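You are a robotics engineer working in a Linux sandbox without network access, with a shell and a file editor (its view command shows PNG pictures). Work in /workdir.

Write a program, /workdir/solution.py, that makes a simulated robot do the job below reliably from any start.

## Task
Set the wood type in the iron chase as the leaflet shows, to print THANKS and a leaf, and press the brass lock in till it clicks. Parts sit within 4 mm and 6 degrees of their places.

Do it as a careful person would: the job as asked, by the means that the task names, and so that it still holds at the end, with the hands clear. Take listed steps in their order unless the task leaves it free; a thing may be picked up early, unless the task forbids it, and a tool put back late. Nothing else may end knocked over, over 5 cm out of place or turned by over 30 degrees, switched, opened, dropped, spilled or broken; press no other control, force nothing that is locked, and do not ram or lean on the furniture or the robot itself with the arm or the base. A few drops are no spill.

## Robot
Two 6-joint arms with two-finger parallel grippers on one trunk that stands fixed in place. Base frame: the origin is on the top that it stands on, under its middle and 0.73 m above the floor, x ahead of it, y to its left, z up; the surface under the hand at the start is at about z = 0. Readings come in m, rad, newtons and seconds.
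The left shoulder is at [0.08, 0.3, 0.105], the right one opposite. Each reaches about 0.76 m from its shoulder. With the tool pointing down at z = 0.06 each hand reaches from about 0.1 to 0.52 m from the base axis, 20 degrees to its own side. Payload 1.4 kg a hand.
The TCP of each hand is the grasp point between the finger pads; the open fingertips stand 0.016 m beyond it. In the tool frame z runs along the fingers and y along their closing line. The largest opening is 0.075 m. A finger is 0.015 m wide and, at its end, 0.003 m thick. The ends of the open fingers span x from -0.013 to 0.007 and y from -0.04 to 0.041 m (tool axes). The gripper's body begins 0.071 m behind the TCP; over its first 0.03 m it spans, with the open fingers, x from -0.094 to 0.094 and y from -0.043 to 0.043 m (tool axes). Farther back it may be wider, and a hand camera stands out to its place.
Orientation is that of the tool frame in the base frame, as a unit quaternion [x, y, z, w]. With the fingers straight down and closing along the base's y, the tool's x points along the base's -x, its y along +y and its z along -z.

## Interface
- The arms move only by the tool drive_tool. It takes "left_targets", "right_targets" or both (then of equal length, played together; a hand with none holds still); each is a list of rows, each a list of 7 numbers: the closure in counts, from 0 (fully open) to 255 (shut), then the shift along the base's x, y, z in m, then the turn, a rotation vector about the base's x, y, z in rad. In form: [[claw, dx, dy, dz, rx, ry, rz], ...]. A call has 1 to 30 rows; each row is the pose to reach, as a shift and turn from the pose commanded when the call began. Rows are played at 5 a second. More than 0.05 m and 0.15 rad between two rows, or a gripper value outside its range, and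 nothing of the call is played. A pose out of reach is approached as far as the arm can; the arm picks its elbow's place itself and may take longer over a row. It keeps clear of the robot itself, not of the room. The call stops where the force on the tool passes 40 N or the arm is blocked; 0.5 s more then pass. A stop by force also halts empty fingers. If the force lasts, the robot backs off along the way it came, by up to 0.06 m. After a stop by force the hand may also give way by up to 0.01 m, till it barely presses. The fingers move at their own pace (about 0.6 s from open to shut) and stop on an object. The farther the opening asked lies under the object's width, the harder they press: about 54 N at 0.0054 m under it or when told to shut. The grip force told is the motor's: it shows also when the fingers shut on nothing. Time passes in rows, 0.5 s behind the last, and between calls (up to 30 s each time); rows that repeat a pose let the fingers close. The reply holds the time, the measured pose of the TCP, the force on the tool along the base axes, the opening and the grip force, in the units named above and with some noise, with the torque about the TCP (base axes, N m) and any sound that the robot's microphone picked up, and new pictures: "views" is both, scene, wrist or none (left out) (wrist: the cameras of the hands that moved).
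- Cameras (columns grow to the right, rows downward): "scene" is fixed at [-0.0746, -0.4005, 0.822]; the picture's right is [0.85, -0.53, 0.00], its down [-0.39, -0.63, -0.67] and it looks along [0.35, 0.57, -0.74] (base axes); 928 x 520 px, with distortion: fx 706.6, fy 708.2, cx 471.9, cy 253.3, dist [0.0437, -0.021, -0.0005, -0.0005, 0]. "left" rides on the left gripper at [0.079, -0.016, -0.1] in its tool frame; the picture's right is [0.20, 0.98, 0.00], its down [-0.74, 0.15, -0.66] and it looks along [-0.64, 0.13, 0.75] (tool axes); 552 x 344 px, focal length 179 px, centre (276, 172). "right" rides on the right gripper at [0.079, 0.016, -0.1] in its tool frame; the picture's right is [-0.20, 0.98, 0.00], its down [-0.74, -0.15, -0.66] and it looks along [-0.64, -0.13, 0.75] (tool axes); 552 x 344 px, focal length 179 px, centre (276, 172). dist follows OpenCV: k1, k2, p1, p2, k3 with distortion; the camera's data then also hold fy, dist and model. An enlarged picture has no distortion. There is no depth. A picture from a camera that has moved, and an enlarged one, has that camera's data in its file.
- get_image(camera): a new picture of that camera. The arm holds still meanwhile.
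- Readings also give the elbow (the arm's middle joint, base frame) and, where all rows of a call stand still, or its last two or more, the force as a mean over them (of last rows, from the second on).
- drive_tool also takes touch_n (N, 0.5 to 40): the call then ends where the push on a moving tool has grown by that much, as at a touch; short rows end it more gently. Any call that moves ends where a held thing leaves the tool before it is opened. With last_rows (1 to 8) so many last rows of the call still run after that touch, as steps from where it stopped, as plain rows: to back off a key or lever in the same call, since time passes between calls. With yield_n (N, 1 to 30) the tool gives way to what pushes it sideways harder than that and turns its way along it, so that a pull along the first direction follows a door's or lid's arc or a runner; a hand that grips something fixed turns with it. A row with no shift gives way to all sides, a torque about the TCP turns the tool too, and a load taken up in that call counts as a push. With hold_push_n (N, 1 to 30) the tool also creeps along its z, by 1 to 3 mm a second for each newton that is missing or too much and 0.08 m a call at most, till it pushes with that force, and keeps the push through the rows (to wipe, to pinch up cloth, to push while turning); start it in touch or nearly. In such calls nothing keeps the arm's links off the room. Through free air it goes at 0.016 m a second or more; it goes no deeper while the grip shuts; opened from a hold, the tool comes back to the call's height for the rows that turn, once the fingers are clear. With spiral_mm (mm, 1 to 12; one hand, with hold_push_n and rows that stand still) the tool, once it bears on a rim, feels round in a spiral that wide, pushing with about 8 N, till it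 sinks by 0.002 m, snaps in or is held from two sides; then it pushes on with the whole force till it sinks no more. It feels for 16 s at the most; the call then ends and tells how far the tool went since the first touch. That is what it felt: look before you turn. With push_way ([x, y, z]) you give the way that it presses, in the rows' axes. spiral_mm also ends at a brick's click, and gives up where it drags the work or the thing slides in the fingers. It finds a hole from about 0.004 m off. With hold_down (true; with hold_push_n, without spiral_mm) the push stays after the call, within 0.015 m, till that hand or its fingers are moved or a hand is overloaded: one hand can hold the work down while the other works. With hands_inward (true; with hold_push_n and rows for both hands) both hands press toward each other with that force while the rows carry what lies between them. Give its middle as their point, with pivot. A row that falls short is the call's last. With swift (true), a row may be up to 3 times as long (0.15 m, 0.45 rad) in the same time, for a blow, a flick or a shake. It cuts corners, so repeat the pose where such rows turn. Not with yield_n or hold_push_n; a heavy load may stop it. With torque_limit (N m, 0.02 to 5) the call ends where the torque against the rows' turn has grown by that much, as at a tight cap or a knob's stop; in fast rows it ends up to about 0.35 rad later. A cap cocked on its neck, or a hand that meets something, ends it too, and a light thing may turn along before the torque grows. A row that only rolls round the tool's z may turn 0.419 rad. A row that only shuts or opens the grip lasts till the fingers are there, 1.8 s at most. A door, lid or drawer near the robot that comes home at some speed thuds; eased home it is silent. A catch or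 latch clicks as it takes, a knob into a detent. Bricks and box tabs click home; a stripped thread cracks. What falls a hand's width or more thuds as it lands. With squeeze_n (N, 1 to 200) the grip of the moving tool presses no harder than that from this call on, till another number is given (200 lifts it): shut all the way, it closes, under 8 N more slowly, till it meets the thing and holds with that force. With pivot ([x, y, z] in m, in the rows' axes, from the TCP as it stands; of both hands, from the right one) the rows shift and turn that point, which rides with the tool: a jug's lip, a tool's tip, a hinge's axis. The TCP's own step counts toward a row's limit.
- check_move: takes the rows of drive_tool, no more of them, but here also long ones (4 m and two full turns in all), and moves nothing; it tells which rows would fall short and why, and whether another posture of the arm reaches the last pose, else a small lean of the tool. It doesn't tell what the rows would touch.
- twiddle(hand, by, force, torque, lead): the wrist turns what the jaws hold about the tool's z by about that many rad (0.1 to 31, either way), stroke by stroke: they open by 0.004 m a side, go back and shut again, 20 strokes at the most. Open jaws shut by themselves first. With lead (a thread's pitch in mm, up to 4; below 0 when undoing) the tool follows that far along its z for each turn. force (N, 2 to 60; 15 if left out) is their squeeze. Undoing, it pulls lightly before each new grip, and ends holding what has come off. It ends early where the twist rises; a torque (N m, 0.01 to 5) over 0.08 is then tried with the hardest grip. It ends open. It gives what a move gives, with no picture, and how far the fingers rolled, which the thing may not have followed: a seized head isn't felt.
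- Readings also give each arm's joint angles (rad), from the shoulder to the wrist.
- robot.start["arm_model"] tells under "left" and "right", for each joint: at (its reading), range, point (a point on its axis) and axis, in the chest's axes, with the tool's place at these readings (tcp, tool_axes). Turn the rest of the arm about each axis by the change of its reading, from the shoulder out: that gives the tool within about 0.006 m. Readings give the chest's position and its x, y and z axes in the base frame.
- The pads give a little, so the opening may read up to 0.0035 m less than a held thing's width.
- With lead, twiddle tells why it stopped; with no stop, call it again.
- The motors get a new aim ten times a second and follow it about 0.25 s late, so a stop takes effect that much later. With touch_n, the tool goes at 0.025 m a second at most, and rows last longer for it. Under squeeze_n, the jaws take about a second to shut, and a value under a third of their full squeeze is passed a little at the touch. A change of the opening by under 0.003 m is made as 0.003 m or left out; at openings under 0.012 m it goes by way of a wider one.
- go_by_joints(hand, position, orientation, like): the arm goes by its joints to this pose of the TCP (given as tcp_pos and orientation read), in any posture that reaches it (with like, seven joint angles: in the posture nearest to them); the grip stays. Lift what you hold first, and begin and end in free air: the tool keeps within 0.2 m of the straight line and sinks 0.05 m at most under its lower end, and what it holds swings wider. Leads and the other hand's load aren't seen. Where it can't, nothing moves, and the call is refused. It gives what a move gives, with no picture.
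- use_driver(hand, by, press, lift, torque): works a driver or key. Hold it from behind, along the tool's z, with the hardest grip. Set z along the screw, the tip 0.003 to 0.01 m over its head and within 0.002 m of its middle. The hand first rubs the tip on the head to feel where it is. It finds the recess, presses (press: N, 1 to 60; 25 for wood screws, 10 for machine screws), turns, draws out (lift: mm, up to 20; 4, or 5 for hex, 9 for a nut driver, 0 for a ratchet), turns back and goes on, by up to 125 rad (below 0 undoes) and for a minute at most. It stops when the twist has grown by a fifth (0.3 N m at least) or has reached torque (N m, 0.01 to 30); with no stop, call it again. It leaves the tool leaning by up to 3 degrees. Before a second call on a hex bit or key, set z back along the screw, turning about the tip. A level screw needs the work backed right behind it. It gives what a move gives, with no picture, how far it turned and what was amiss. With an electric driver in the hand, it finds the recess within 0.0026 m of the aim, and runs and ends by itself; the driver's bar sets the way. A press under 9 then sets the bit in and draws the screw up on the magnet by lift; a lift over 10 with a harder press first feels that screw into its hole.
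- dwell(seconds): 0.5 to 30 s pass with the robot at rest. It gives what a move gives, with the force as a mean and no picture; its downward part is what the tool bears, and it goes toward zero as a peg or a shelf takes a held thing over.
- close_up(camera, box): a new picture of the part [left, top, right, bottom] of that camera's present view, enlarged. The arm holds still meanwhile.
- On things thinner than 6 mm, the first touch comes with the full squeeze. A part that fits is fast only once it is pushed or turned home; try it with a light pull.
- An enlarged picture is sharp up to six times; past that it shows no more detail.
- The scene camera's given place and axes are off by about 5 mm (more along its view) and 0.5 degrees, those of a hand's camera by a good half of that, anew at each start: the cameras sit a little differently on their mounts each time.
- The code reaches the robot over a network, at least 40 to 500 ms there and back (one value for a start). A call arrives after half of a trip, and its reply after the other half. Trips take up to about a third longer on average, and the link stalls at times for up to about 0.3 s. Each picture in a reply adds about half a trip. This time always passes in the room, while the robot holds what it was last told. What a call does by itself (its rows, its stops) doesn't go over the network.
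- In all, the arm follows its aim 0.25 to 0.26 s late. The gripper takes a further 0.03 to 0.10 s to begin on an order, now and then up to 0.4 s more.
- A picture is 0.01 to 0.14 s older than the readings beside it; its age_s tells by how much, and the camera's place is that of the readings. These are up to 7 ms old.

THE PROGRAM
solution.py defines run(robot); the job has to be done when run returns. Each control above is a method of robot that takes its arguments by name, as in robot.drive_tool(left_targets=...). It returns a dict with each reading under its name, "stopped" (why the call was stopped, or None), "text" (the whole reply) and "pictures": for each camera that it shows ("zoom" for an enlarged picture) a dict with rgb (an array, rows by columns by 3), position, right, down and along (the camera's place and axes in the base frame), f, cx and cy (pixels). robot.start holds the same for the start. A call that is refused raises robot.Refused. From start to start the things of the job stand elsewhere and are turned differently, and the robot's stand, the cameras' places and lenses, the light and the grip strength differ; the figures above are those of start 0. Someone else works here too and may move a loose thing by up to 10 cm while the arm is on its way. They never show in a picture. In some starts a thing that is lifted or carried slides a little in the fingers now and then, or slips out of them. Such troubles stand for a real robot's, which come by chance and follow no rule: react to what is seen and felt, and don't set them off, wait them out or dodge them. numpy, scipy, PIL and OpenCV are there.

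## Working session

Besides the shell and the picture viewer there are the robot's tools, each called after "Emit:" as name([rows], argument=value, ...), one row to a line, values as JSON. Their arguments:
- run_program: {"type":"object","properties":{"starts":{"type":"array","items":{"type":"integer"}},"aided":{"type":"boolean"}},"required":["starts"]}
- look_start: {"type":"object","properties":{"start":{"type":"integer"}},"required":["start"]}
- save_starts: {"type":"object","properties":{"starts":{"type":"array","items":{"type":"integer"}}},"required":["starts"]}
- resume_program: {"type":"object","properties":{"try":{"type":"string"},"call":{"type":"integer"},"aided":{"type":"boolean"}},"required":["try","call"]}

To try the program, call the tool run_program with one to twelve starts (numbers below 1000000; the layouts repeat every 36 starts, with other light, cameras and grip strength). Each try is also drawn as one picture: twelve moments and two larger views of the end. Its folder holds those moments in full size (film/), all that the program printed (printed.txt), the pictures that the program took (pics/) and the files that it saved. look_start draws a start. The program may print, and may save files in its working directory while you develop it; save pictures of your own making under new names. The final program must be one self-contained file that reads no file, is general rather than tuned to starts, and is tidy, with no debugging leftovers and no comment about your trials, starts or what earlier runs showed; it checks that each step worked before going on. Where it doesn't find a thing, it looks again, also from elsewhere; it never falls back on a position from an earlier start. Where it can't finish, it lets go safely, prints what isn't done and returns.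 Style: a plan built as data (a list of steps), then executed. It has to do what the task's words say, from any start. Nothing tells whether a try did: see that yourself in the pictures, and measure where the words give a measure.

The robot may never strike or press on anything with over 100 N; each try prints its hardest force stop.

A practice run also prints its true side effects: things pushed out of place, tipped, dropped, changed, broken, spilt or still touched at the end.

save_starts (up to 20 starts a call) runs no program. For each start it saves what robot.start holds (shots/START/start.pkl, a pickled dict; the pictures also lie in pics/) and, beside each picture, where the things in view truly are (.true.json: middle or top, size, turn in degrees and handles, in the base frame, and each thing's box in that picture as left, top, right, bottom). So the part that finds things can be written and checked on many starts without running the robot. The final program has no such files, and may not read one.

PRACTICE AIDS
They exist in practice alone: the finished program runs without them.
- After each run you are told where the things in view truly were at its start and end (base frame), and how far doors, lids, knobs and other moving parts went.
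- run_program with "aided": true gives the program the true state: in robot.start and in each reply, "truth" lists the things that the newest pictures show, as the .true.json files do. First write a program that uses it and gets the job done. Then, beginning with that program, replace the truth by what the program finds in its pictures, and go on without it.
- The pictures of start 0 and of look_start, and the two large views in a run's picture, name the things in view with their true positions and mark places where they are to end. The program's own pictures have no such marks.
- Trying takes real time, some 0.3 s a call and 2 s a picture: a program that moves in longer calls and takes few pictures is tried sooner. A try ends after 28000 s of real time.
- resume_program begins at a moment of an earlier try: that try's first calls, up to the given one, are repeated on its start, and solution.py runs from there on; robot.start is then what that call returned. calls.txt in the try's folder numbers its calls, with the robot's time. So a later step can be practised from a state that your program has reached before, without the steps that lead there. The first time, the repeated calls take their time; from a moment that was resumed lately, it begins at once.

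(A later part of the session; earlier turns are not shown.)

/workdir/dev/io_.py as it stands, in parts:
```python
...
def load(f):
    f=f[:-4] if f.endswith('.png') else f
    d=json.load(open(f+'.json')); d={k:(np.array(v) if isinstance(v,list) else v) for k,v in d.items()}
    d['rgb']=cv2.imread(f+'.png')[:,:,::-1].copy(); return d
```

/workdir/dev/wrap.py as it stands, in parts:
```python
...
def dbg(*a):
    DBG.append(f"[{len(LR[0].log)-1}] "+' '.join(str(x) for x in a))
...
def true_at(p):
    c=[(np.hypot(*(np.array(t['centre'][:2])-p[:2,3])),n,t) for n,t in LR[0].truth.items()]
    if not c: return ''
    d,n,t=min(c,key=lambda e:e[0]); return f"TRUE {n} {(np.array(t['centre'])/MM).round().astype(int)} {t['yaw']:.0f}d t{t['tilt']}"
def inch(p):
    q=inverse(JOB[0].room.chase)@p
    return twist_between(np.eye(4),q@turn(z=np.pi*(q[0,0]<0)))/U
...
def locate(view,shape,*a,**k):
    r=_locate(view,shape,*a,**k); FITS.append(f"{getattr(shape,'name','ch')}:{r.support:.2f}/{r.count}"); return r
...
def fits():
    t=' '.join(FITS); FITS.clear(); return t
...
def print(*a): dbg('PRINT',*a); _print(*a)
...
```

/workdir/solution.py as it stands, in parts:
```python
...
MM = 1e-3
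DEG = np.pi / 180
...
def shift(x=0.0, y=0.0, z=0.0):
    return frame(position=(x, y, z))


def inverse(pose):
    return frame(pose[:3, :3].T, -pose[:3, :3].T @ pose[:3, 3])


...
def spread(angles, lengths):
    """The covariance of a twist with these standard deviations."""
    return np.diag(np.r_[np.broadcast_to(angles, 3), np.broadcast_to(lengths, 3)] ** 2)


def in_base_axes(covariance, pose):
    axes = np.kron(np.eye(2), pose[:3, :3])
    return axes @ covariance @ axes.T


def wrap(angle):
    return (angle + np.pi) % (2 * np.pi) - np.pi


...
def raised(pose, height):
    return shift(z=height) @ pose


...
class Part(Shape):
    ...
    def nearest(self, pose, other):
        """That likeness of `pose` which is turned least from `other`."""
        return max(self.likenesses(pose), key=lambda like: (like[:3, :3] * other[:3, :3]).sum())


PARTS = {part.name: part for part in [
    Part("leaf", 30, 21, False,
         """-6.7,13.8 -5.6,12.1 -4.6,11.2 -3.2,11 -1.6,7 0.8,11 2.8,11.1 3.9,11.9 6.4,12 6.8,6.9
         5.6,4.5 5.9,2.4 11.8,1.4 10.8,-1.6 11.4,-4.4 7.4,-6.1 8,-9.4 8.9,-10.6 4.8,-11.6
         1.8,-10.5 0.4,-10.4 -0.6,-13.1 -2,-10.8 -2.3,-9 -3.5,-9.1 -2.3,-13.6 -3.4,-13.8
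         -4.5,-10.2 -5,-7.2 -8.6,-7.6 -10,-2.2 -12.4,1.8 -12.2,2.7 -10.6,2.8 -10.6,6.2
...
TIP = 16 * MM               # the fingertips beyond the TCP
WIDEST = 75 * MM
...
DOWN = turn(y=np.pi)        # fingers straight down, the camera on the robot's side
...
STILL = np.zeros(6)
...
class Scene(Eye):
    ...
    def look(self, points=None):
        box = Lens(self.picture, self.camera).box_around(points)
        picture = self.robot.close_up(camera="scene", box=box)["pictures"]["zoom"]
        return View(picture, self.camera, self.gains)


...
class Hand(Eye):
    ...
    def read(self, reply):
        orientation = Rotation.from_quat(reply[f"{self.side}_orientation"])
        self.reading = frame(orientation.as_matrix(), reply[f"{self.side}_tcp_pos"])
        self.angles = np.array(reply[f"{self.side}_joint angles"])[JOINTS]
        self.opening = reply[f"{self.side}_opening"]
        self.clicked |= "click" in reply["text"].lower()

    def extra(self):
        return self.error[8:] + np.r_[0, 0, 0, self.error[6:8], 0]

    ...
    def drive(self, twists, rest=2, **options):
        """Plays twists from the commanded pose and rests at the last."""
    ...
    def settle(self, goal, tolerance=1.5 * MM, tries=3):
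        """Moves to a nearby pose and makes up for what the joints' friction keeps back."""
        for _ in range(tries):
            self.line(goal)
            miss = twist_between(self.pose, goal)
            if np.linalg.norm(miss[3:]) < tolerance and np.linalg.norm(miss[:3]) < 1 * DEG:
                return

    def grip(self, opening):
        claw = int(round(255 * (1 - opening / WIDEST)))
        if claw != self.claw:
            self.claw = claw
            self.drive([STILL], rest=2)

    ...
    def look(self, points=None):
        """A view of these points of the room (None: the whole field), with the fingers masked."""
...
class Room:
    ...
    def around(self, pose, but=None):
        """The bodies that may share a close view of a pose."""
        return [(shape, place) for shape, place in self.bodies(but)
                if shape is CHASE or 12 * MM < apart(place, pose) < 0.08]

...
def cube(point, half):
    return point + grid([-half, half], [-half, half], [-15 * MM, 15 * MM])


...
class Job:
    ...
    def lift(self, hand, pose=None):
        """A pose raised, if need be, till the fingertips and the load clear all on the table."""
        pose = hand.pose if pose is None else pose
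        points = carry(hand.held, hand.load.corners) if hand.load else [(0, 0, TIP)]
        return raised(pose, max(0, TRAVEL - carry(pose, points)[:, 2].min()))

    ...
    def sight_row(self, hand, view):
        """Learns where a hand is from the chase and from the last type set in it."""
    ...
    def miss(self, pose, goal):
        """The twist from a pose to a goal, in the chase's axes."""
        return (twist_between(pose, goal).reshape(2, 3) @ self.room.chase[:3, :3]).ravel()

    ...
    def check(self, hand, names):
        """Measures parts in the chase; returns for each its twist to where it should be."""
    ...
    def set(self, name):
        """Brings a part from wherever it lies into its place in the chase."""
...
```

```bash
cd /workdir; cat src/p4.py; cat dev/wrap.py; cat dev/replay.py; cat mk.sh
```

```text
# ---------------------------------------------------------------------------------------------
# The room, and planning in it
# ---------------------------------------------------------------------------------------------

GRIP_LOW = 9 * MM           # the fingertips above the foot of a part that they hold
GRIP_GAP = 8 * MM           # between each open finger and the part
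TRAVEL = 52 * MM            # the lowest point of a travelling hand or its load
ALLOWED = 1.2               # the most strain that a planned pose may have
PITCHES = np.array([0, 15, -15, 30, -30, 45, -45]) * DEG


def box_gap(balls, shape, pose):
    local = carry(inverse(pose), balls[:, :3])
    outside = np.maximum(np.maximum(shape.low - local, local - shape.high), 0)
    return (np.linalg.norm(outside, axis=1) - balls[:, 3]).min()


def ball_gap(balls, others):
    distances = np.linalg.norm(balls[:, None, :3] - others[:, :3], axis=-1)
    return (distances - balls[:, 3:] - others[:, 3]).min()


def leaflet_gap(balls, foot):
    x, y, z = carry(inverse(foot), balls[:, :3]).T
    face = z * np.sin(LEAFLET_LEAN) - x * np.cos(LEAFLET_LEAN)
    front = np.max([face, -x, x - 0.2, z - LEAFLET_SLANT * np.cos(LEAFLET_LEAN)], axis=0)
    side = np.abs(y) - LEAFLET_HALF_WIDTH
    gap = np.where((front > 0) & (side > 0), np.hypot(front, side), np.maximum(front, side))
    return (gap - balls[:, 3]).min()


def penalty(value, least, enough):
    """0 from `enough` up, 1 at `least`, and steeply more below that."""
    return (max(0.0, enough - value) / (enough - least)) ** 3


@dataclass
class Grasp:
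    hand: Hand
    quarter: int            # quarter turns about the vertical; even ones close across the chase
    pitch: float            # the lean about the closing line

    @property
    def tool(self):
        """The tool's pose in the part's frame."""
        return (shift(z=GRIP_LOW + 5 * MM + 5 * MM * abs(np.sin(self.pitch)))
                @ turn(z=self.quarter * np.pi / 2) @ DOWN @ turn(y=self.pitch) @ shift(z=5 * MM - TIP))

    def span(self, part):
        return part.width if self.quarter % 2 else DEPTH


class Room:
    """What has been seen of the things on the table."""

    def __init__(self, hands):
        self.hands = hands
        self.chase = self.leaflet = None
        self.walls = {}         # by the side of the chase: a pose whose x points into the wall
        self.loose = []         # sightings of the parts that lie about
        self.seated = {}        # the poses of the parts in the chase, in their order
        self.clutter = []       # balls around other things

    def bodies(self, but=None):
        """The chase and the parts but one, as (shape, pose)."""
        return ([(CHASE, self.chase)] * (self.chase is not None)
                + [(PARTS[name], pose) for name, pose in self.seated.items() if name != but]
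                + [(seen.part, seen.pose) for seen in self.loose if seen.part.name != but])

    def around(self, pose, but=None):
        """The bodies that may share a close view of a pose."""
        return [(shape, place) for shape, place in self.bodies(but)
                if shape is CHASE or 12 * MM < apart(place, pose) < 0.08]

    def unset(self):
        return [part for name, part in PARTS.items() if name not in self.seated]

    def note(self, seen):
        self.forget(seen.pose)
        self.loose.append(seen)

    def forget(self, pose):
        self.loose = [seen for seen in self.loose if apart(seen.pose, pose) > 22 * MM]

    def where(self, part):
        return max((seen for seen in self.loose if seen.part is part),
                   key=lambda seen: seen.score, default=None)

    def slot(self, part):
        """Where a part belongs: the lock on its pin, a piece of type against the row so far."""
        before = itertools.takewhile(lambda name: name != part.name, self.seated)
        start = -POCKET[0] + sum(PARTS[name].width for name in before)
        return self.chase @ shift(PIN[0] if part.name == "lock" else start + part.width / 2, 0, FLOOR)

    def on_table(self, point):
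        """Whether a part could lie there."""
        ball = np.r_[point, 0][None]
        gaps = [ball_gap(ball, ROBOT_BALLS), self.fixture_gap(ball)]
        return min(gaps) > 0 and point[0] > 0 and np.linalg.norm(point[:2] - self.chase[:2, 3]) < 0.52

    def fixture_gap(self, balls):
        gaps = [((wall[:3, 3] - balls[:, :3]) @ wall[:3, 0] - balls[:, 3]).min()
                for wall in self.walls.values()]
        return min([1.0, *gaps] + ([] if self.leaflet is None else [leaflet_gap(balls, self.leaflet)]))

    def strain(self, hand, pose, opening, bodies=()):
        """How badly a pose of a hand strains its joints' limits and its distance from things."""
        angles = hand.angles_for(pose) if abs(hand.arm.roll(pose)) < 2.3 else None
        if angles is None:
            return 1e4
        fingers, wrist, upper_arm = hand.balls(pose, opening, angles)
        balls = np.vstack([fingers, wrist])
        own = np.vstack([ROBOT_BALLS + np.r_[hand.error[6:8], 0, 0], upper_arm])
        near = [box_gap(balls, shape, place) for shape, place in bodies if apart(place, pose) < 0.25]
        if self.clutter:
            near.append(ball_gap(balls, np.array(self.clutter)))
        return (penalty(hand.leeway(angles), 0.05, 0.2)
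                + penalty(self.fixture_gap(balls), 8 * MM, 35 * MM)
                + penalty(ball_gap(balls, own), 5 * MM, 30 * MM)
                + penalty((wrist[:, 2] - wrist[:, 3]).min(), 10 * MM, 25 * MM)
                + penalty(min(near, default=1), 2 * MM, 7 * MM))

    def effort(self, hand, tool, opening, bodies=(), allowed=ALLOWED):
        """The strain of coming down on a pose from above; infinite if it is too much."""
        strain = self.strain(hand, tool, opening, bodies)
        if strain < allowed:
            strain = max(strain, self.strain(hand, raised(tool, TRAVEL - GRIP_LOW), opening))
        return strain if strain < allowed else np.inf

    def taking(self, grasp, part, pose, allowed=ALLOWED):
        """The effort of taking a part from the table, or of leaving it there."""
        bodies = [body for body in self.bodies() if body[0] is CHASE or apart(body[1], pose) > 12 * MM]
        opening = grasp.span(part) + 2 * GRIP_GAP
        return (self.effort(grasp.hand, pose @ grasp.tool, opening, bodies, allowed)
                + (grasp.pitch / 0.5) ** 2)

    def setting(self, grasp, part, allowed=ALLOWED):
        """The least effort of setting a part in the chase with a grasp, and its pose there."""
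        if grasp.quarter % 2 or abs(grasp.pitch) > 16 * DEG:
            return np.inf, None
        slots = part.likenesses(self.slot(part))
        efforts = [self.effort(grasp.hand, slot @ grasp.tool, DEPTH + GRIP_GAP, allowed=allowed)
                   + 0.1 * ((slot @ grasp.tool)[:3, 0] @ self.chase[:3, 0] > 0) for slot in slots]
        return min(efforts) + 4 * abs(grasp.pitch), slots[np.argmin(efforts)]

    def grasps(self):
        return [Grasp(hand, quarter, pitch)
                for pitch in PITCHES for hand in self.hands for quarter in range(4)]

    def free_spots(self, part):
        """Places with room around them to leave a part and to take it again."""
        bodies = self.bodies(but=part.name)
        for x, y in grid(np.arange(0.15, 0.45, 0.025), np.arange(-0.25, 0.3, 0.025)):
            ball = np.array([[x, self.chase[1, 3] + y, 10 * MM, 0]])
            gaps = [box_gap(ball, *body) for body in bodies] + [self.fixture_gap(ball) - 30 * MM]
            if min(gaps + [ball_gap(ball, np.array([*ROBOT_BALLS, *self.clutter]))]) > 42 * MM:
                yield shift(*ball[0, :2])

    def stopover(self, grasps, part, pose):
        """The best of these (effort, grasp) and a pose on the table to leave a part with it, from
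        where it can be set in the chase, or failing that is nearer to it."""
        finals = [(self.setting(grasp, part)[0], grasp) for grasp in self.grasps() if not grasp.pitch]
        finals = [final for final in finals if final[0] < np.inf]
        spots = [(3 * apart(spot, pose) + 3 * apart(spot, self.chase), spot)
                 for spot in self.free_spots(part)]
        best = np.inf, None, None
        for distance, spot in sorted(spots, key=lambda entry: entry[0]):
            for yaw in np.arange(0, 360, 30) * DEG if distance < best[0] else ():
                place = spot @ turn(z=yaw)
                effort, grasp = min(((effort + self.taking(grasp, part, place), grasp)
                                     for effort, grasp in grasps), key=lambda entry: entry[0])
                if distance + effort < best[0]:
                    onward = min([8 + 20 * apart(spot, self.chase)]
                                 + [self.taking(final, part, place) + cost for cost, final in finals])
                    best = min(best, (distance + effort + onward, grasp, place), key=lambda e: e[0])
        if best[1] is None:
            raise Trouble(f"there is no free place to turn the {part.name} round")
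        return best[1:]

    def plan(self, part, pose):
        """How to take a part, and where to leave it on the way (None: it goes into the chase)."""
        options = [(self.taking(grasp, part, pose), grasp) for grasp in self.grasps()]
        options = sorted((option for option in options if option[0] < np.inf), key=lambda o: o[0])
        if not options:
            raise Trouble(f"no hand has room to take the {part.name} at {np.round(pose[:2, 3], 3)}")
        effort, grasp = min(((effort + self.setting(grasp, part)[0], grasp) for effort, grasp in options),
                            key=lambda option: option[0])
        return (grasp, None) if effort < 2.5 else self.stopover(options[:3], part, pose)

    def route(self, hand, start, goal):
        """Poses from `start` to `goal`, swung about the arm's foot and drawn in as far as needed."""
        routes, ends = [], [hand.polar(start), hand.polar(goal)]
        for low, high in ((0, 1), (0.2, 0.36), (0.24, 0.3), (0.24, 0.24), (0.19, 0.19)):
            turning = [np.r_[end[0], np.clip(end[1], low, high), end[2:]] for end in ends]
            stops, poses = [ends[0], *turning, ends[1]], []
            for a, b in zip(stops, stops[1:]):
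                change = np.abs(b - a)
                swing = abs(b[0] + b[3] - a[0] - a[3]) + change[0] / 2 + np.linalg.norm(change[4:])
                length = np.linalg.norm(change[:3] * [max(a[1], b[1]), 1, 1])
                count = int(np.ceil(max(swing / 0.12, length / 0.032)))
                poses += [hand.from_polar(*(a + (b - a) * (i + 1) / count)) for i in range(count)]
            strains = [self.strain(hand, pose, hand.opening) for pose in [start, *poses[::-2]]]
            routes.append((max(strains), poses))
            if max(strains) < max(strains[:2]) + 0.15:
                break
        strain, poses = min(routes, key=lambda route: route[0])
        if strain > 3 * ALLOWED + 2 * strains[0]:
            raise Trouble(f"the {hand.side} hand has no clear way to {np.round(goal[:3, 3], 3)}")
        return poses


# ---- dev only ----
import pickle, traceback, time, functools
np.set_printoptions(precision=1, suppress=True, linewidth=200, floatmode='fixed')
U=np.r_[[DEG]*3,[MM]*3]
class Logged:
    def __init__(s, robot):
        s.r=robot; s.start=robot.start; s.Refused=robot.Refused; s.log=[('start',{},s.slim(robot.start))]; s.truth={}; s.note(robot.start)
    def note(s,r):
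        for t in r.get('truth') or []: s.truth[t['name'].replace('letter ','').replace(' block','').replace('brass ','')]=t
    def slim(s,r):
        d={k:v for k,v in r.items() if k!='pictures'}
        d['pictures']={c:{k:v for k,v in p.items() if k!='rgb'} for c,p in (r.get('pictures') or {}).items()}
        return d
    def __getattr__(s,name):
        def f(**kw):
            r=getattr(s.r,name)(**kw); s.log.append((name,kw,s.slim(r))); s.note(r); s.last=r
            if r.get('stopped'): dbg('STOPPED',r['stopped'])
            for l in r['text'].splitlines():
                if any(w in l for w in ('sound','click','thud','short','heard')): dbg('TEXT',l)
            return r
        return f
DBG=[]; LR=[None]; JOB=[None]
def dbg(*a):
    DBG.append(f"[{len(LR[0].log)-1}] "+' '.join(str(x) for x in a))
def xy(p): return f"({p[0,3]/MM:.0f},{p[1,3]/MM:.0f},{p[2,3]/MM:.0f} {yaw_of(p)/DEG:.0f}d t{tilt_of(p)/DEG:.0f})"
def true_at(p):
    c=[(np.hypot(*(np.array(t['centre'][:2])-p[:2,3])),n,t) for n,t in LR[0].truth.items()]
    if not c: return ''
    d,n,t=min(c,key=lambda e:e[0]); return f"TRUE {n} {(np.array(t['centre'])/MM).round().astype(int)} {t['yaw']:.0f}d t{t['tilt']}"
def inch(p):
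    q=inverse(JOB[0].room.chase)@p
    return twist_between(np.eye(4),q@turn(z=np.pi*(q[0,0]<0)))/U
def trace(owner,name,fmt,pre=None):
    f=getattr(owner,name)
    @functools.wraps(f)
    def g(*a,**k):
        if pre: dbg(pre(*a,**k))
        r=f(*a,**k)
        if fmt:
            t=fmt(r,*a,**k)
            if t: dbg(t)
        return r
    setattr(owner,name,g)
FITS=[]
_locate=locate
def locate(view,shape,*a,**k):
    r=_locate(view,shape,*a,**k); FITS.append(f"{getattr(shape,'name','ch')}:{r.support:.2f}/{r.count}"); return r
_recognise=recognise
def recognise(*a,**k):
    r=_recognise(*a,**k); FITS.append('{'+' '.join(f'{s.part.name}{s.score:.2f}' for s in r[:2])+'}'); return r
def fits():
    t=' '.join(FITS); FITS.clear(); return t
_print=print
def print(*a): dbg('PRINT',*a); _print(*a)
trace(Job,'__init__',lambda r,j,*a:JOB.__setitem__(0,j))
trace(Job,'set',None,lambda j,n:f'===== {n}')
trace(Job,'study',lambda r,j,e,v:f"study {getattr(e,'side','scene')} reg {e.registered} chase {xy(j.room.chase) if j.room.chase is not None else None} leaflet {xy(j.room.leaflet) if j.room.leaflet is not None else None} walls {[round(w[1,3],3) for w in j.room.walls.values()]} { {k:round(float(x),2) for k,x in j.evidence.items()} }")
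trace(Job,'identify',lambda r,j,e,v,s,*a:f"  id {getattr(e,'side','scene')} {fits()} -> "+(f"{r.part.name} {r.score:.2f} {xy(r.pose)} " if r else f'None at {s[:2]/MM} ')+true_at(r.pose if r else shift(*s)))
trace(Job,'watch',lambda r,j,h,chase=True:f"  watch {fits()} "+(f"inch {inch(r)}" if chase else xy(r))+f" held {twist_between(DOWN,h.held@turn(z=-np.pi/2*round((yaw_of(inverse(DOWN)@h.held))/(np.pi/2))))/U} lag {twist_between(h.reading,h.command)[3:]/MM}")
trace(Job,'check',lambda r,j,h,n:f"  check {fits()} "+' '.join(f'{k} {v[0]/U}' for k,v in r.items())+true_at(j.room.seated[n[-1]]))
trace(Room,'plan',lambda r,room,p,pose:f"plan {p.name} {xy(pose)} {r[0].hand.side} q{r[0].quarter} p{r[0].pitch/DEG:.0f} via {xy(r[1]) if r[1] is not None else None}")
trace(Job,'register',lambda r,j,h:None if not FITS else f"register {h.side} {fits()} err {h.error[:6]/DEG} {h.error[6:8]/MM} cal {h.calibrated}")
_run=run
def run(robot):
    LR[0]=lr=Logged(robot); t0=time.process_time()
    try: _run(lr)
    except Exception: dbg(traceback.format_exc()); _print(traceback.format_exc()[-300:])
    finally:
        dbg('cpu',round(time.process_time()-t0),'pics',sum(l[0]=='close_up' for l in lr.log))
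        if not globals().get('OFFLINE'): pickle.dump(lr.log,open('log.pkl','wb')); open('dbg.txt','w').write('\n'.join(DBG)+'\n')
"""offline replay of a run: R=Replay(folder); g=program(folder or None)"""
import pickle,glob,sys,os,json,numpy as np,cv2
class End(BaseException): pass
class Replay:
    class Refused(Exception): pass
    def __init__(s,folder,stop=None):
        s.log=pickle.load(open(folder+'/log.pkl','rb')); s.i=0; s.stop=stop
        files=sorted(glob.glob(folder+'/pics/*.png')); s.files={}; left={}
        for f in files: left.setdefault(f.rsplit('_',1)[1][:-4],[]).append(f)
        for i,(n,kw,r) in enumerate(s.log):
            for c in r['pictures']: s.files[i,c]=left[c].pop(0)
        s.start=s.reply(0)
    def reply(s,i):
        r=dict(s.log[i][2]); r['pictures']={c:dict(p,rgb=cv2.imread(s.files[i,c])[...,::-1].copy()) for c,p in r['pictures'].items()}; return r
    def __getattr__(s,name):
        def f(**kw):
            s.i+=1
            if s.i>=len(s.log) or s.log[s.i][0]!=name or (s.stop and s.i>s.stop): raise End(f'{s.i} {name}')
            return s.reply(s.i)
        return f
def source(*extra):
    return ''.join(open(f).read() for f in sorted(glob.glob('/workdir/src/p*.py'))+list(extra))
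def overlay(g,view,bodies,scale=2,others=(),crop=None):
    im=cv2.resize(view.rgb[...,::-1],None,fx=scale,fy=scale,interpolation=cv2.INTER_CUBIC)
    im[cv2.resize(view.clear,im.shape[1::-1])<.5]//=2
    for shape,pose in bodies:
        e=g['Edges'](view,shape,pose,[b for b in list(bodies)+list(others) if b[0] is not shape]); t,ok=e.locate(2.5)
        for p,q,k,f in zip(e.pixels,t,ok,e.faint):
            good=k and np.linalg.norm(p-q)<1.2
            cv2.circle(im,tuple(np.int32(((p+.5)*scale-.5)*16)),16,((255,200,0) if f else (0,255,0)) if good else ((255,0,255) if f else (0,0,255)),-1,cv2.LINE_AA,4)
    return im
def keep_rgb(g):
    init=g['View'].__init__
    def wrapped(s,picture,*a,**k): init(s,picture,*a,**k); s.rgb=picture['rgb']
    g['View'].__init__=wrapped
#!/bin/bash
cd /workdir; if [ "$1" = final ]; then cat src/p*.py > solution.py; else cat src/p*.py "$@" dev/wrap.py > solution.py; fi; python3 -c "exec(open('solution.py').read())"
```

```bash
cd /workdir; cat src/p2.py
```

```text
# ---------------------------------------------------------------------------------------------
# Vision
# ---------------------------------------------------------------------------------------------

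def camera_pose(picture):
    axes = np.stack([picture["right"], picture["down"], picture["along"]], axis=1)
    return frame(Rotation.from_matrix(axes).as_matrix(), picture["position"])


def white_balance(rgb):
    """Gains that make the room's grey surfaces neutral."""
    pixels = cv2.blur(rgb, (3, 3))[::4, ::4].reshape(-1, 3).astype(np.float32)
    pixels = pixels[(pixels.min(1) > 60) & (pixels.max(1) < 250)]
    if len(pixels) < 100:
        return np.ones(3, np.float32)
    return np.median(pixels[:, 1:2] / pixels, axis=0)


class Lens:
    """A pinhole camera somewhere in the room."""

    def __init__(self, picture, pose):
        self.pose, self.f = pose, picture["f"]
        self.centre = np.array([picture["cx"], picture["cy"]]) - 0.5
        self.size = np.array(picture["rgb"].shape[1::-1])

    @property
    def eye(self):
        return self.pose[:3, 3]

    def project(self, points):
        local = (points - self.eye) @ self.pose[:3, :3]
        return self.centre + self.f * local[..., :2] / np.maximum(local[..., 2:], 1e-3)

    def rays(self, pixels):
        flat = (pixels - self.centre) / self.f
        return np.c_[flat, np.ones(len(flat))] @ self.pose[:3, :3].T

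    def inside(self, pixels, margin=0):
        return np.all((pixels >= margin) & (pixels <= self.size - 1 - margin), axis=-1)

    def box_around(self, points):
        """The close-up box that shows these points (None: all), enlarged at most six times."""
        if points is None:
            return [0, 0, *map(int, self.size)]
        pixels = np.clip(self.project(points), 0, self.size)
        low, high = pixels.min(0), pixels.max(0)
        half = self.size * np.clip(((high - low) / self.size).max(), 1 / 6, 1) / 2
        middle = np.clip((low + high) / 2, half, self.size - half)
        return [float(v) for v in (*(middle - half), *(middle + half))]


class View(Lens):
    """An undistorted picture, split into lightness, yellowness and a wood-or-brass mask."""

    def __init__(self, picture, pose, gains):
        super().__init__(picture, pose)
        smooth = cv2.GaussianBlur(picture["rgb"].astype(np.float32) * gains, (0, 0), 0.8)
        red, green, blue = cv2.split(smooth)
        self.light = (red + green + blue) / 3
        self.yellow = 0.3 * red + 0.7 * green - blue
        self.level = float(np.percentile(self.light, 70))
        share = (green - blue) / (0.5 * (green + self.level))
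        hue = np.clip(4 * (1.9 - red / (green + 5)), 0, 1) * np.clip(20 * (red / (green + 1) - 1), 0, 1)
        self.wood = np.clip((share - 0.08) / 0.08, 0, 1) * hue
        self.colour = (smooth.max(2) - smooth.min(2)) / (0.5 * (self.light + self.level))
        self.clear = np.ones(self.light.shape, np.float32)

    def hide(self, points, margin=0):
        """Marks what lies behind this polygon as not seen."""
        local = carry(inverse(self.pose), points)
        ahead = []
        for a, b in zip(local, np.roll(local, -1, axis=0)):
            ahead += [a] if a[2] > 0.01 else []
            if (a[2] > 0.01) != (b[2] > 0.01):
                ahead.append(a + (b - a) * (0.01 - a[2]) / (b[2] - a[2]))
        if len(ahead) > 2:
            pixels = np.int32(np.clip(self.project(carry(self.pose, ahead)), -3e4, 3e4))
            cv2.fillPoly(self.clear, [pixels], 0)
            if margin >= 1:
                cv2.polylines(self.clear, [pixels], True, 0, int(2 * margin))

    @staticmethod
    def at(image, pixels):
        if pixels.size == 0:
            return np.zeros(pixels.shape[:-1], np.float32)
        table = np.float32(pixels).reshape(-1, pixels.shape[-2], 2)
        values = cv2.remap(image, table, None, cv2.INTER_LINEAR, borderMode=cv2.BORDER_REPLICATE)
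        return values.reshape(pixels.shape[:-1])

    def flatten(self, image, points, outside=0.0):
        """The image on a regular grid of points, smoothed to that grid's pitch."""
        pixels = self.project(points).astype(np.float32)
        seen = self.inside(pixels)[:-1, :-1]
        if seen.any():
            pitch = min(np.median(np.linalg.norm(step, axis=-1)[seen]) for step in
                        (np.diff(pixels, axis=0)[:, :-1], np.diff(pixels, axis=1)[:-1]))
            if pitch > 1.5:
                image = cv2.GaussianBlur(image, (0, 0), 0.4 * pitch)
        return cv2.remap(image, pixels[..., 0], pixels[..., 1], cv2.INTER_LINEAR,
                         borderValue=outside)


def plane(xs, ys, z):
    """Grid points of a level plane; rows follow y and columns x."""
    x, y = np.meshgrid(xs, ys)
    return np.stack([x, y, np.full_like(x, z)], -1)


def cast(bodies, eye, rays):
    depth, stuff = np.full(len(rays), np.inf), np.full(len(rays), GREY)
    for shape, pose in bodies:
        found, material = shape.cast(carry(inverse(pose), eye), rays @ pose[:3, :3])
        nearer = found < depth
        depth[nearer], stuff[nearer] = found[nearer], material[nearer]
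    return depth, stuff


class Edges:
    """The edges of a shape that a view should show, and the contrast expected across each."""

    def __init__(self, view, shape, pose, others=()):
        local, tangents, lines = shape.outline(carry(inverse(pose), view.eye))
        points = carry(pose, local)
        pixels = view.project(points)
        keep = view.inside(pixels, 4) & (view.at(view.clear, pixels) > 0.5)
        local, points, pixels, lines = local[keep], points[keep], pixels[keep], lines[keep]
        along = view.project(points + tangents[keep] @ pose[:3, :3].T * 1e-5) - pixels
        along /= np.linalg.norm(along, axis=1, keepdims=True) + 1e-12
        normal = along[:, ::-1] * [-1, 1]
        rays = np.vstack([points - view.eye] + [view.rays(pixels + gap * normal)
                                                for gap in (0.1, -0.1, 2, -2)])
        depth, stuff = cast([(shape, pose), *others], view.eye, rays)
        _, ahead, behind, far_ahead, far_behind = stuff.reshape(5, -1)
        yellow = (ahead == WOOD) * 1.0 - (behind == WOOD)
        light = LIGHTNESS[ahead] - LIGHTNESS[behind]
        faint = (yellow == 0) & (np.abs(light) < 0.4)
        light = np.where(faint, np.sign(light), light * (np.abs(light) > 0.4))
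        keep = (depth[:len(local)] > 0.998) & (ahead != behind)
        keep &= ~(faint & ((ahead == INK) | (behind == INK)))
        for near, far in ((ahead, far_ahead), (behind, far_behind)):     # no other edge close by
            keep &= (near == far) | (~faint & (np.abs(LIGHTNESS[near] - LIGHTNESS[far]) < 0.22))
        self.view, self.local, self.pixels = view, local[keep], pixels[keep]
        self.normal, self.along = normal[keep], along[keep]
        self.members = np.unique(lines[keep])[:, None] == lines[keep]
        self.light, self.yellow, self.faint = light[keep], yellow[keep], faint[keep]

    def feature(self, pixels, chosen=slice(None)):
        """Rises across each edge, along its normal; the last axis of `pixels` but one is by edge."""
        view = self.view
        return (self.light[chosen] * view.at(view.light, pixels)
                + self.yellow[chosen] * view.at(view.yellow, pixels))

    def locate(self, reach):
        """Where each edge really is, within `reach` pixels, and whether it was found."""
        steps = np.linspace(-reach, reach, 25)
        line = self.pixels + steps[:, None, None] * self.normal
        profile = sum(self.feature(line + side * self.along) for side in (-1.5, 0, 1.5)) / 3
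        slope = np.gradient(profile, steps, axis=0)
        best = (slope * np.exp(-(steps[:, None] / reach) ** 2)).argmax(0)
        peak, index = np.clip(best, 1, len(steps) - 2), np.arange(len(self.local))
        before, top, after = (slope[peak + k, index] for k in (-1, 0, 1))
        nudge = np.clip(0.5 * (before - after) / np.minimum(before - 2 * top + after, -1e-6), -1, 1)
        offset = steps[peak] + nudge * (steps[1] - steps[0])
        found = (best == peak) & (top > self.view.level * np.where(self.faint, 0.008, 0.015))
        return self.pixels + offset[:, None] * self.normal, found


@dataclass
class Fit:
    pose: np.ndarray
    information: np.ndarray     # what the pictures alone tell about the pose's twist
    support: float              # the share of the expected edges that were found in place
    count: int                  # how many edge points that is
    middle: np.ndarray          # the middle of those edges


def fit(views, shape, start, covariance, others=(), reaches=(8, 5, 3, 2.5)):
    """Moves a shape from `start` until its edges lie on those in the views."""
    pose, prior = start, np.linalg.inv(covariance)
    for reach in reaches:
        marks = []
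        for view in views:
            edges = Edges(view, shape, pose, others)
            targets, found = edges.locate(reach)
            marks.append((edges, targets, found & ~(edges.faint & (reach > 4))))
        for _ in range(4):
            information, pull, hits, total = np.zeros((6, 6)), np.zeros(6), 0, 0
            for edges, targets, found in marks:
                view, points = edges.view, carry(pose, edges.local)
                pixels = view.project(points)
                miss = ((targets - pixels) * edges.normal).sum(1)
                slant = ((pixels - view.centre) * edges.normal).sum(1)
                depth = (points - view.eye) @ view.pose[:3, 2]
                push = np.c_[view.f * edges.normal, -slant] @ view.pose[:3, :3].T / depth[:, None]
                rows = np.c_[np.cross(points - pose[:3, 3], push), push]
                weight = found / (1 + (miss / (0.25 * reach)) ** 2) ** 2 / (0.5 * reach) ** 2
                # The points of one straight edge share a bias, which limits what they tell together.
                shares = edges.members * weight
                bias = 0.3 ** 2 + (0.12 * MM * view.f / np.linalg.norm(pose[:3, 3] - view.eye)) ** 2
                common = shares @ rows
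                freed = common.T / (shares.sum(1) + 1 / bias)
                information += rows.T @ (rows * weight[:, None]) - freed @ common
                pull += rows.T @ (weight * miss) - freed @ (shares @ miss)
                hits += int((found & (np.abs(miss) < 1.2) & ~edges.faint).sum())
                total += int((~edges.faint).sum())
            pose = moved(pose, np.linalg.solve(information + prior,
                                               pull + prior @ twist_between(pose, start)))
    local = np.vstack([np.zeros(3)] + [edges.local[found] for edges, _, found in marks])
    return Fit(pose, information, hits / max(total, 1), hits, carry(pose, local.mean(0)))


def search(view, shape, start, covariance, others=(), width=2 * MM):
    """The pose, among many drawn around `start`, whose edges show the most contrast."""
    edges = Edges(view, shape, start, others)
    chosen = np.flatnonzero(~edges.faint)
    if len(chosen) < 20:
        return start
    chosen = chosen[::len(chosen) // 130 + 1]
    points = carry(start, edges.local[chosen])
    scale = view.f / np.linalg.norm(points - view.eye, axis=1, keepdims=True)
    strength = view.level * np.where(edges.light[chosen] == 0, 0.15, 0.35)
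    random, root = np.random.default_rng(0), np.linalg.cholesky(covariance)
    best = np.zeros((1, 6))
    for count, scatter, gap in ((2500, 1, 1), (900, 0.3, 0.8), (600, 0.12, 0.5), (400, 0.05, 0.3)):
        draws = random.standard_normal((count, 6)) * scatter
        draws = np.vstack([best, best[np.arange(count) % len(best)] + draws])
        twists = (draws @ root.T)[:, None]
        pixels = view.project(points + np.cross(twists[..., :3], points - start[:3, 3])
                              + twists[..., 3:])
        step = edges.normal[chosen] * np.maximum(gap * width * scale, 1.5)
        contrast = edges.feature(pixels + step, chosen) - edges.feature(pixels - step, chosen)
        scores = np.clip(contrast / strength, -1, 1).mean(1) - 0.002 * (draws ** 2).sum(1)
        best = draws[np.argsort(-scores)[:max(3, count // 100)]]
    return moved(start, root @ best[0])


def stamp(part, pose, eye, origin, size):
    """How a part looks on the level plane through `origin`, in pixels of one millimetre:
    positive for wood, negative for its glyph and its surroundings."""
    def pixels(points):
        world = carry(pose, points)
        flat = eye + (world - eye) * ((origin[2] - eye[2]) / (world[:, 2:] - eye[2]))
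        return np.int32(((flat - origin)[:, :2] / MM + size // 2) * 16)

    body, ink = np.zeros((2, size, size), np.uint8)
    cv2.fillConvexPoly(body, cv2.convexHull(pixels(part.corners)), 1, shift=4)
    if part.glyph and carry(inverse(pose), eye)[2] > TYPE_HIGH:
        for height in (part.height + 0.4 * MM, TYPE_HIGH - 0.4 * MM):
            layer = np.zeros((4 * size, 4 * size), np.uint8)
            cv2.fillPoly(layer, [4 * pixels(np.c_[ring, np.full(len(ring), height)]) + 24
                                 for ring in part.glyph], 255, shift=4)
            ink = np.maximum(ink, cv2.resize(layer, (size, size), interpolation=cv2.INTER_AREA))
    rim = cv2.dilate(body, np.ones((7, 7), np.uint8)) - body
    return (body - 0.7 * rim - ink / 127.5).astype(np.float32)


@dataclass
class Sighting:
    part: Part
    pose: np.ndarray
    score: float
    fit: Fit = None


def recognise(view, spot, parts, reach=12):
    """For each of the parts its best match standing within `reach` mm of a spot, best first."""
    size, origin = 56, np.array([spot[0], spot[1], 22 * MM])
    steps = (np.arange(size + 2 * reach) - size // 2 - reach) * MM
    points = plane(origin[0] + steps, origin[1] + steps, origin[2])
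    patch = view.flatten((2 * view.wood - 1) * view.clear, points)
    windows = np.lib.stride_tricks.sliding_window_view(patch, (size, size)).reshape(-1, size ** 2)
    sightings = []
    for part in parts:
        poses = [shift(*origin[:2]) @ turn(z=yaw)
                 for yaw in np.arange(0, 180 if part.symmetric else 360, 6) * DEG]
        stamps = np.array([stamp(part, pose, view.eye, origin, size).ravel() for pose in poses])
        scores = windows @ stamps.T / np.abs(stamps).sum(1)
        place, which = np.unravel_index(scores.argmax(), scores.shape)
        row, column = divmod(place, 2 * reach + 1)
        pose = shift((column - reach) * MM, (row - reach) * MM) @ poses[which]
        sightings.append(Sighting(part, pose, float(scores.max())))
    return sorted(sightings, key=lambda sighting: -sighting.score)


TABLE_X, TABLE_Y = np.arange(-0.08, 0.72, 0.002), np.arange(-0.8, 0.9, 0.002)


def wood_spots(view):
    """Places on the table where something of a block's colour and size shows."""
    wood = view.flatten(view.wood * view.clear, plane(TABLE_X, TABLE_Y, 15 * MM))
    blob = cv2.GaussianBlur(wood, (0, 0), 5) - cv2.GaussianBlur(wood, (0, 0), 16)
    rows, columns = np.nonzero((blob == maximum_filter(blob, 15)) & (blob > 0.1))
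    order = np.argsort(-blob[rows, columns])
    return [np.array([TABLE_X[columns[i]], TABLE_Y[rows[i]], 15 * MM]) for i in order]


def find_chase(view, tilt):
    """The chase anywhere in a view whose own tilt is uncertain by `tilt`, or None."""
    dark = np.clip(3 - 4.5 * view.light / view.level, -1, 1) * view.clear
    dark = view.flatten(dark, plane(TABLE_X[::2], TABLE_Y[::2], 15 * MM))
    steps, yaws = np.arange(-36, 37) * 0.004, np.arange(-180, 0, 5) * DEG
    scores = []
    for yaw in yaws:
        local = np.abs(plane(steps, steps, 0) @ rotation((0, 0, yaw)))[..., :2]
        pocket, iron, near = ((local < half).all(-1) for half in (POCKET, BED, BED + 0.03))
        ring, outside = iron & ~pocket, near & ~iron
        pattern = np.float32(ring / ring.sum() - outside / outside.sum())
        scores.append(cv2.filter2D(dark, -1, pattern, borderType=cv2.BORDER_CONSTANT))
    top = np.max(scores, axis=0)
    rows, columns = np.nonzero((top == maximum_filter(top, 15)) & (top > 0.45))
    fits = []
    for i in np.argsort(-top[rows, columns])[:6]:
        row, column = rows[i], columns[i]
        yaw = yaws[np.argmax([score[row, column] for score in scores])]
        start = shift(TABLE_X[2 * column], TABLE_Y[2 * row]) @ turn(z=yaw)
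        swing = lever(start[:3, 3] - view.eye)
        covariance = (swing @ spread((tilt, tilt, 1e-4), 1e-4) @ swing.T
                      + spread((0.2 * DEG, 0.2 * DEG, 3 * DEG), (7 * MM, 7 * MM, 4 * MM)))
        covariance[3:5, :] *= 0.5
        covariance[:, 3:5] *= 0.5
        covariance[3:5, 3:5] += np.eye(2) * (6 * MM) ** 2
        pose = search(view, CHASE, start, covariance, width=3 * MM)
        fits.append(fit([view], CHASE, pose, 4 * covariance, reaches=(5, 4, 3, 2.5)))
    fits = [found for found in fits if found.support > 0.55 and found.count > 150]
    return max(fits, key=lambda found: found.support, default=None)


def find_wall(view, chase, side):
    """How far from the chase's middle, along its x toward `side`, the table meets a wall."""
    distances = np.arange(0.13, 0.6, 0.002)
    points = carry(chase, plane(side * distances, np.arange(-0.3, 0.3, 0.004), 0))
    light = np.log(view.flatten(view.light, points, np.nan) + 1)
    light[view.flatten(view.clear, points) < 0.5] = np.nan
    dip = (light[:, :-24] + light[:, 24:]) / 2 - light[:, 12:-12]
    seen = np.isfinite(dip).sum(0) > 50
    if not seen.any():
        return 0.0, 0.0
    depth = np.nanmedian(dip[:, seen], axis=0)
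    return distances[12:-12][seen][depth.argmax()], depth.max()


def leaflet_face(foot):
    """The leaflet's face (x across, y up the board, z into it) from the pose of its foot line."""
    return foot @ turn(y=LEAFLET_LEAN) @ frame(np.array([[0, 0, 1], [1, 0, 0], [0, 1, 0]]))


def find_leaflet(view):
    """The middle of the leaflet's foot line (x pointing behind it) and how well it matched."""
    pitch = 0.004
    across, up = np.arange(-0.8, 0.9, pitch), np.arange(0, LEAFLET_SLANT, pitch)
    board = np.arange(-LEAFLET_HALF_WIDTH, LEAFLET_HALF_WIDTH, pitch)
    pattern = np.zeros((len(up), len(board)), np.float32)
    for left, right, bottom, top in LEAFLET_PRINT:
        pattern[np.ix_((up > bottom) & (up < top), (board < left) & (board > right))] = 1
    pattern = (pattern - cv2.GaussianBlur(pattern, (0, 0), 6)) / pattern.sum()
    wood, best = cv2.GaussianBlur(view.wood * view.clear, (0, 0), 1), (0.0, None)
    for distance, yaw in grid(np.arange(0.25, 0.68, 0.007), np.arange(-24, 25, 3) * DEG):
        foot = turn(z=yaw) @ shift(x=distance)
        pixels = np.float32(view.project(carry(leaflet_face(foot), plane(across, up, 0))))
        flat = cv2.remap(wood, pixels[..., 0], pixels[..., 1], cv2.INTER_LINEAR)
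        scores = cv2.matchTemplate(flat, pattern, cv2.TM_CCORR)[0]
        if scores.max() > best[0]:
            best = scores.max(), foot @ shift(y=across[scores.argmax()] + LEAFLET_HALF_WIDTH)
    return best[1], float(best[0])


def finger_outline(mirror, side, opening):
    """A finger's outline in the tool frame; `mirror` is 1 for the left hand, -1 for the right."""
    return (FINGER_OUTLINES[side] + [0, side * opening / 2, 0]) * [1, mirror, 1]


def camera_offset(view, mirror, opening):
    """How far a hand's camera sits from its given place, from a view (posed in the tool frame)
    of the fingertips; None if they don't stand out."""
    tips, seen = [], []
    shifts = grid(*[np.arange(-0.05, 0.05, 0.0007)] * 2) * view.f
    for side in (-1, 1):
        outline = finger_outline(mirror, side, opening)
        pixels = view.project(outline)
        marks, normals = [], []
        for a, b in zip(pixels[:TIP_POINTS - 1], pixels[1:TIP_POINTS]):
            count = int(np.clip(np.linalg.norm(b - a) / view.f * 400, 3, 20))
            marks += list(np.linspace(a, b, count + 2)[1:-1])
            normals += [(b - a)[::-1] * [1, -1] / np.linalg.norm(b - a)] * count
        marks, normals = np.array(marks), np.array(normals)
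        normals *= np.sign(((marks - pixels[[0, TIP_POINTS - 1]].mean(0)) * normals).sum())
        shifted = marks + shifts[:, None]
        outer, inner = (view.at(view.light, shifted + gap * normals) for gap in (1.5, -1.5))
        scores = np.tanh(2 * (outer - inner) / (outer + inner + 1)).mean(1)
        if scores.max() < 0.25:
            return None
        tips.append(outline[2])
        seen.append(pixels[2] + shifts[scores.argmax()])
    rays = view.rays(np.array(seen))
    rays /= np.linalg.norm(rays, axis=1, keepdims=True)
    across = np.eye(3) - rays[:, :, None] * rays[:, None, :]
    eye = np.linalg.solve(across.sum(0), np.einsum("nij,nj->i", across, tips))
    return eye - view.eye
```

View /workdir/start0/pics/000_scene.png

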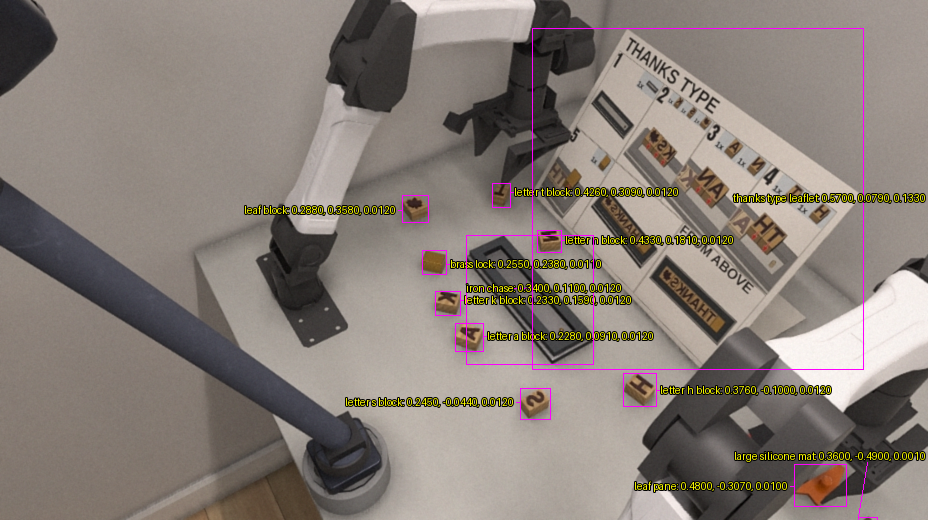

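```bash
cd /workdir; ls runs; tail -8 runs/011_start0/calls.txt | cut -c1-200; head -4 runs/011_start0/calls.txt | cut -c1-200; python3 - <<'E'
import pickle
L=pickle.load(open('runs/011_start0/log.pkl','rb'))
print(len(L)); print(L[326][0], L[326][2]['text'][:1500]); print(L[326][2].keys())
E
```

```text
002_start0
003_start0
004_start0
005_start0
006_start18
007_start0
008_start0
009_start0
010_start0
011_start0
326 414.4 s drive_tool
327 414.7 s close_up
328 416.0 s drive_tool
329 417.5 s drive_tool
330 419.2 s drive_tool
331 419.5 s close_up
332 419.9 s close_up
333 424.8 s drive_tool
1 2.1 s drive_tool
2 2.4 s close_up
3 4.8 s drive_tool
4 5.0 s close_up
334
drive_tool clock: 414.4
left_tcp_pos: [0.3333, 0.0108, 0.0428]
left_orientation: [0.7, 0.714, -0.011, 0.028]
left_force: [1.8, -2.7, 5.1]
left_mean force: [0.93, -2.61, 5.47]
left_wrist_torque: [-0.01, -0.06, -0.01]
left_opening: 0.0316
left_grip_force: 53.5
left_joint angles: [0.876, 0.597, 0.0, 1.367, 1.121, 1.553, -0.675]
left_elbow: [0.1679, 0.1709, 0.3241]
right_tcp_pos: [0.2598, -0.3002, 0.1093]
right_orientation: [0.001, 1.0, 0.002, -0.002]
right_force: [-0.2, 0.1, -0.3]
right_mean force: [0.17, 0.42, 0.17]
right_wrist_torque: [0.03, -0.01, 0.0]
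right_opening: 0.075
right_grip_force: 0.0
right_joint angles: [-0.003, -0.101, 0.0, 1.986, 1.262, 1.567, -0.002]
right_elbow: [0.053, -0.2999, 0.368]
left joints allow a turn about the tool's z of: [1.396, -2.793]
chest position: [-0.0, 0.0001, 0.105]
chest axes: [[1.0, 0.0, 0.0001], [0.0, 1.0, 0.0], [-0.0001, 0.0, 1.0]]
dict_keys(['stopped', 'text', 'clock', 'left_tcp_pos', 'left_orientation', 'left_force', 'left_mean force', 'left_wrist_torque', 'left_opening', 'left_grip_force', 'left_joint angles', 'left_elbow', 'right_tcp_pos', 'right_orientation', 'right_force', 'right_mean force', 'right_wrist_torque', 'right_opening', 'right_grip_force', 'right_joint angles', 'right_elbow', "left joints allow a turn about the tool's z of", 'chest position', 'chest axes', 'truth', 'pictures'])
```

```bash
cd /workdir; cat > dev/resume.py <<'E'

# ---- dev only: replay a try's first calls, then go on live ----
import glob
class Hybrid:
    def __init__(s,robot,folder,call):
        s.r=robot; s.Refused=robot.Refused; s.call=call; s.i=0
        s.log=pickle.load(open(folder+'/log.pkl','rb')); s.files={}; left={}
        for f in sorted(glob.glob(folder+'/pics/*.png')): left.setdefault(f.rsplit('_',1)[1][:-4],[]).append(f)
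        for i,(n,kw,r) in enumerate(s.log):
            for c in r['pictures']: s.files[i,c]=left[c].pop(0)
        s.start=s.reply(0)
    def reply(s,i):
        r=dict(s.log[i][2]); r['pictures']={c:dict(p,rgb=cv2.imread(s.files[i,c])[...,::-1].copy()) for c,p in r['pictures'].items()}; return r
    def __getattr__(s,name):
        def f(**kw):
            s.i+=1
            if s.i>s.call: return getattr(s.r,name)(**kw)
            assert s.log[s.i][0]==name,(s.i,name)
            return s.reply(s.i)
        return f
_run2=run
def run(robot): _run2(Hybrid(robot,*RESUME))
E
cat > mk.sh <<'E'
#!/bin/bash
# ./mk.sh [extra.py..] | ./mk.sh final | ./mk.sh resume RUNFOLDER CALL [extra.py..]
cd /workdir
if [ "$1" = final ]; then cat src/p*.py > solution.py
elif [ "$1" = resume ]; then f=$2; c=$3; shift 3; (cat src/p*.py "$@" dev/wrap.py dev/resume.py; echo "RESUME=('/workdir/runs/$f',$c)") > solution.py
else cat src/p*.py "$@" dev/wrap.py > solution.py; fi
python3 -c "exec(open('solution.py').read())"
E
cat > dev/e8.py <<'E'

def _lock(self,name):
    self.set(name)
    hand,room=self.busy,self.room
    part,pose=PARTS[name],room.seated[name]
    hand.grip(0)
    tool=part.nearest(pose,hand.pose@inverse(DOWN))@shift(z=part.height)@DOWN@shift(-2*MM,0,-TIP)
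    def show(tag):
        r=LR[0].last
        view=hand.look(cube(pose[:3,3]+[0,0,15*MM],45*MM)); self.sight_row(hand,view)
        f=locate(view,part,pose,in_base_axes(spread(1*DEG,(1*MM,1*MM,1.5*MM)),pose),room.around(pose))
        dbg(tag,fits(),'tool miss',self.miss(hand.pose,tool)/U,'lock',inch(f.pose),'F',r.get('left_mean force'),r['left_tcp_pos'],r['clock'],true_at(pose))
    for h in (20,10,5,5):
        hand.settle(raised(tool,h*MM),tries=2); show(h)
    for n in (5,10,15,20,25,30):
        hand.drive([STILL],rest=12,hold_push_n=n,hold_down=True)
        dbg(LR[0].last['text'][-400:] if n==5 else '')
        show(n)
        if hand.clicked: break
    hand.command=hand.reading
    hand.settle(self.lift(hand),tolerance=6*MM); show('up')
    hand.grip(WIDEST)
    self.check(hand,list(room.seated))
Job.lock=_lock
E
./mk.sh resume 011_start0 332 dev/e8.py
```

```text
(no output)
```

Emit:
resume_program(try="011_start0", call=332, aided=true)

```text
start 0: the program ran to its end; ended at 475 s after 25 calls; force stops 0; side effects: type lock is still touched; picture: runs/012_start0/film.png
truly, at the start (base frame, m): leaf block middle [0.288, 0.358, 0.012], turned -1.0 degrees; letter s block middle [0.245, -0.044, 0.012], turned 90.0 degrees; letter k block middle [0.233, 0.159, 0.012], turned 44.0 degrees; letter n block middle [0.433, 0.181, 0.012], turned 67.0 degrees; letter a block middle [0.228, 0.091, 0.012], turned 36.0 degrees; letter h block middle [0.376, -0.1, 0.012], turned -167.0 degrees; letter t block middle [0.426, 0.309, 0.012], turned 128.0 degrees; brass lock middle [0.255, 0.238, 0.011], turned -138.0 degrees; leaf pane middle [0.365, -0.307, 0.01], turned -165.0 degrees; leaf pane middle [0.48, -0.307, 0.01], turned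 35.0 degrees; leaf pane middle [0.345, -0.235, 0.01], turned 91.0 degrees; leaf pane middle [0.479, -0.228, 0.01], turned 134.0 degrees; iron chase middle [0.34, 0.11, 0.012], turned -90.0 degrees; large silicone mat middle [0.36, -0.49, 0.001], turned -90.0 degrees; leaf frame middle [0.36, -0.492, 0.006], turned -90.0 degrees; thanks type leaflet middle [0.57, 0.079, 0.133], turned -91.0 degrees
truly, at the end (base frame, m): leaf block middle [0.34, 0.19, 0.024], turned -90.0 degrees; letter s block middle [0.341, 0.165, 0.024], turned 90.0 degrees; letter k block middle [0.34, 0.144, 0.024], turned -90.0 degrees; letter n block middle [0.341, 0.121, 0.024], turned 90.0 degrees; letter a block middle [0.34, 0.096, 0.024], turned -90.0 degrees; letter h block middle [0.341, 0.072, 0.024], turned -90.0 degrees; letter t block middle [0.34, 0.05, 0.024], turned -91.0 degrees; brass lock middle [0.34, 0.026, 0.023], turned 90.0 degrees; iron chase middle [0.34, 0.11, 0.012], turned -90.0 degrees; leaf pane middle [0.25, -0.329, 0.01], turned 74.0 degrees; leaf pane middle [0.237, -0.241, 0.01], turned 89.0 degrees; leaf pane middle [0.365, -0.307, 0.01], turned -165.0 degrees; leaf pane middle [0.345, -0.235, 0.01], turned 91.0 degrees; thanks type leaflet middle [0.57, 0.079, 0.133], turned -91.0 degrees; large silicone mat middle [0.36, -0.49, 0.001], turned -90.0 degrees; leaf frame middle [0.36, -0.492, 0.006], turned -90.0 degrees
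K: the K is no longer at [0.2 0.2]
Stopped: something holds the left hand back. Not done: lock lock; inspect ;
```

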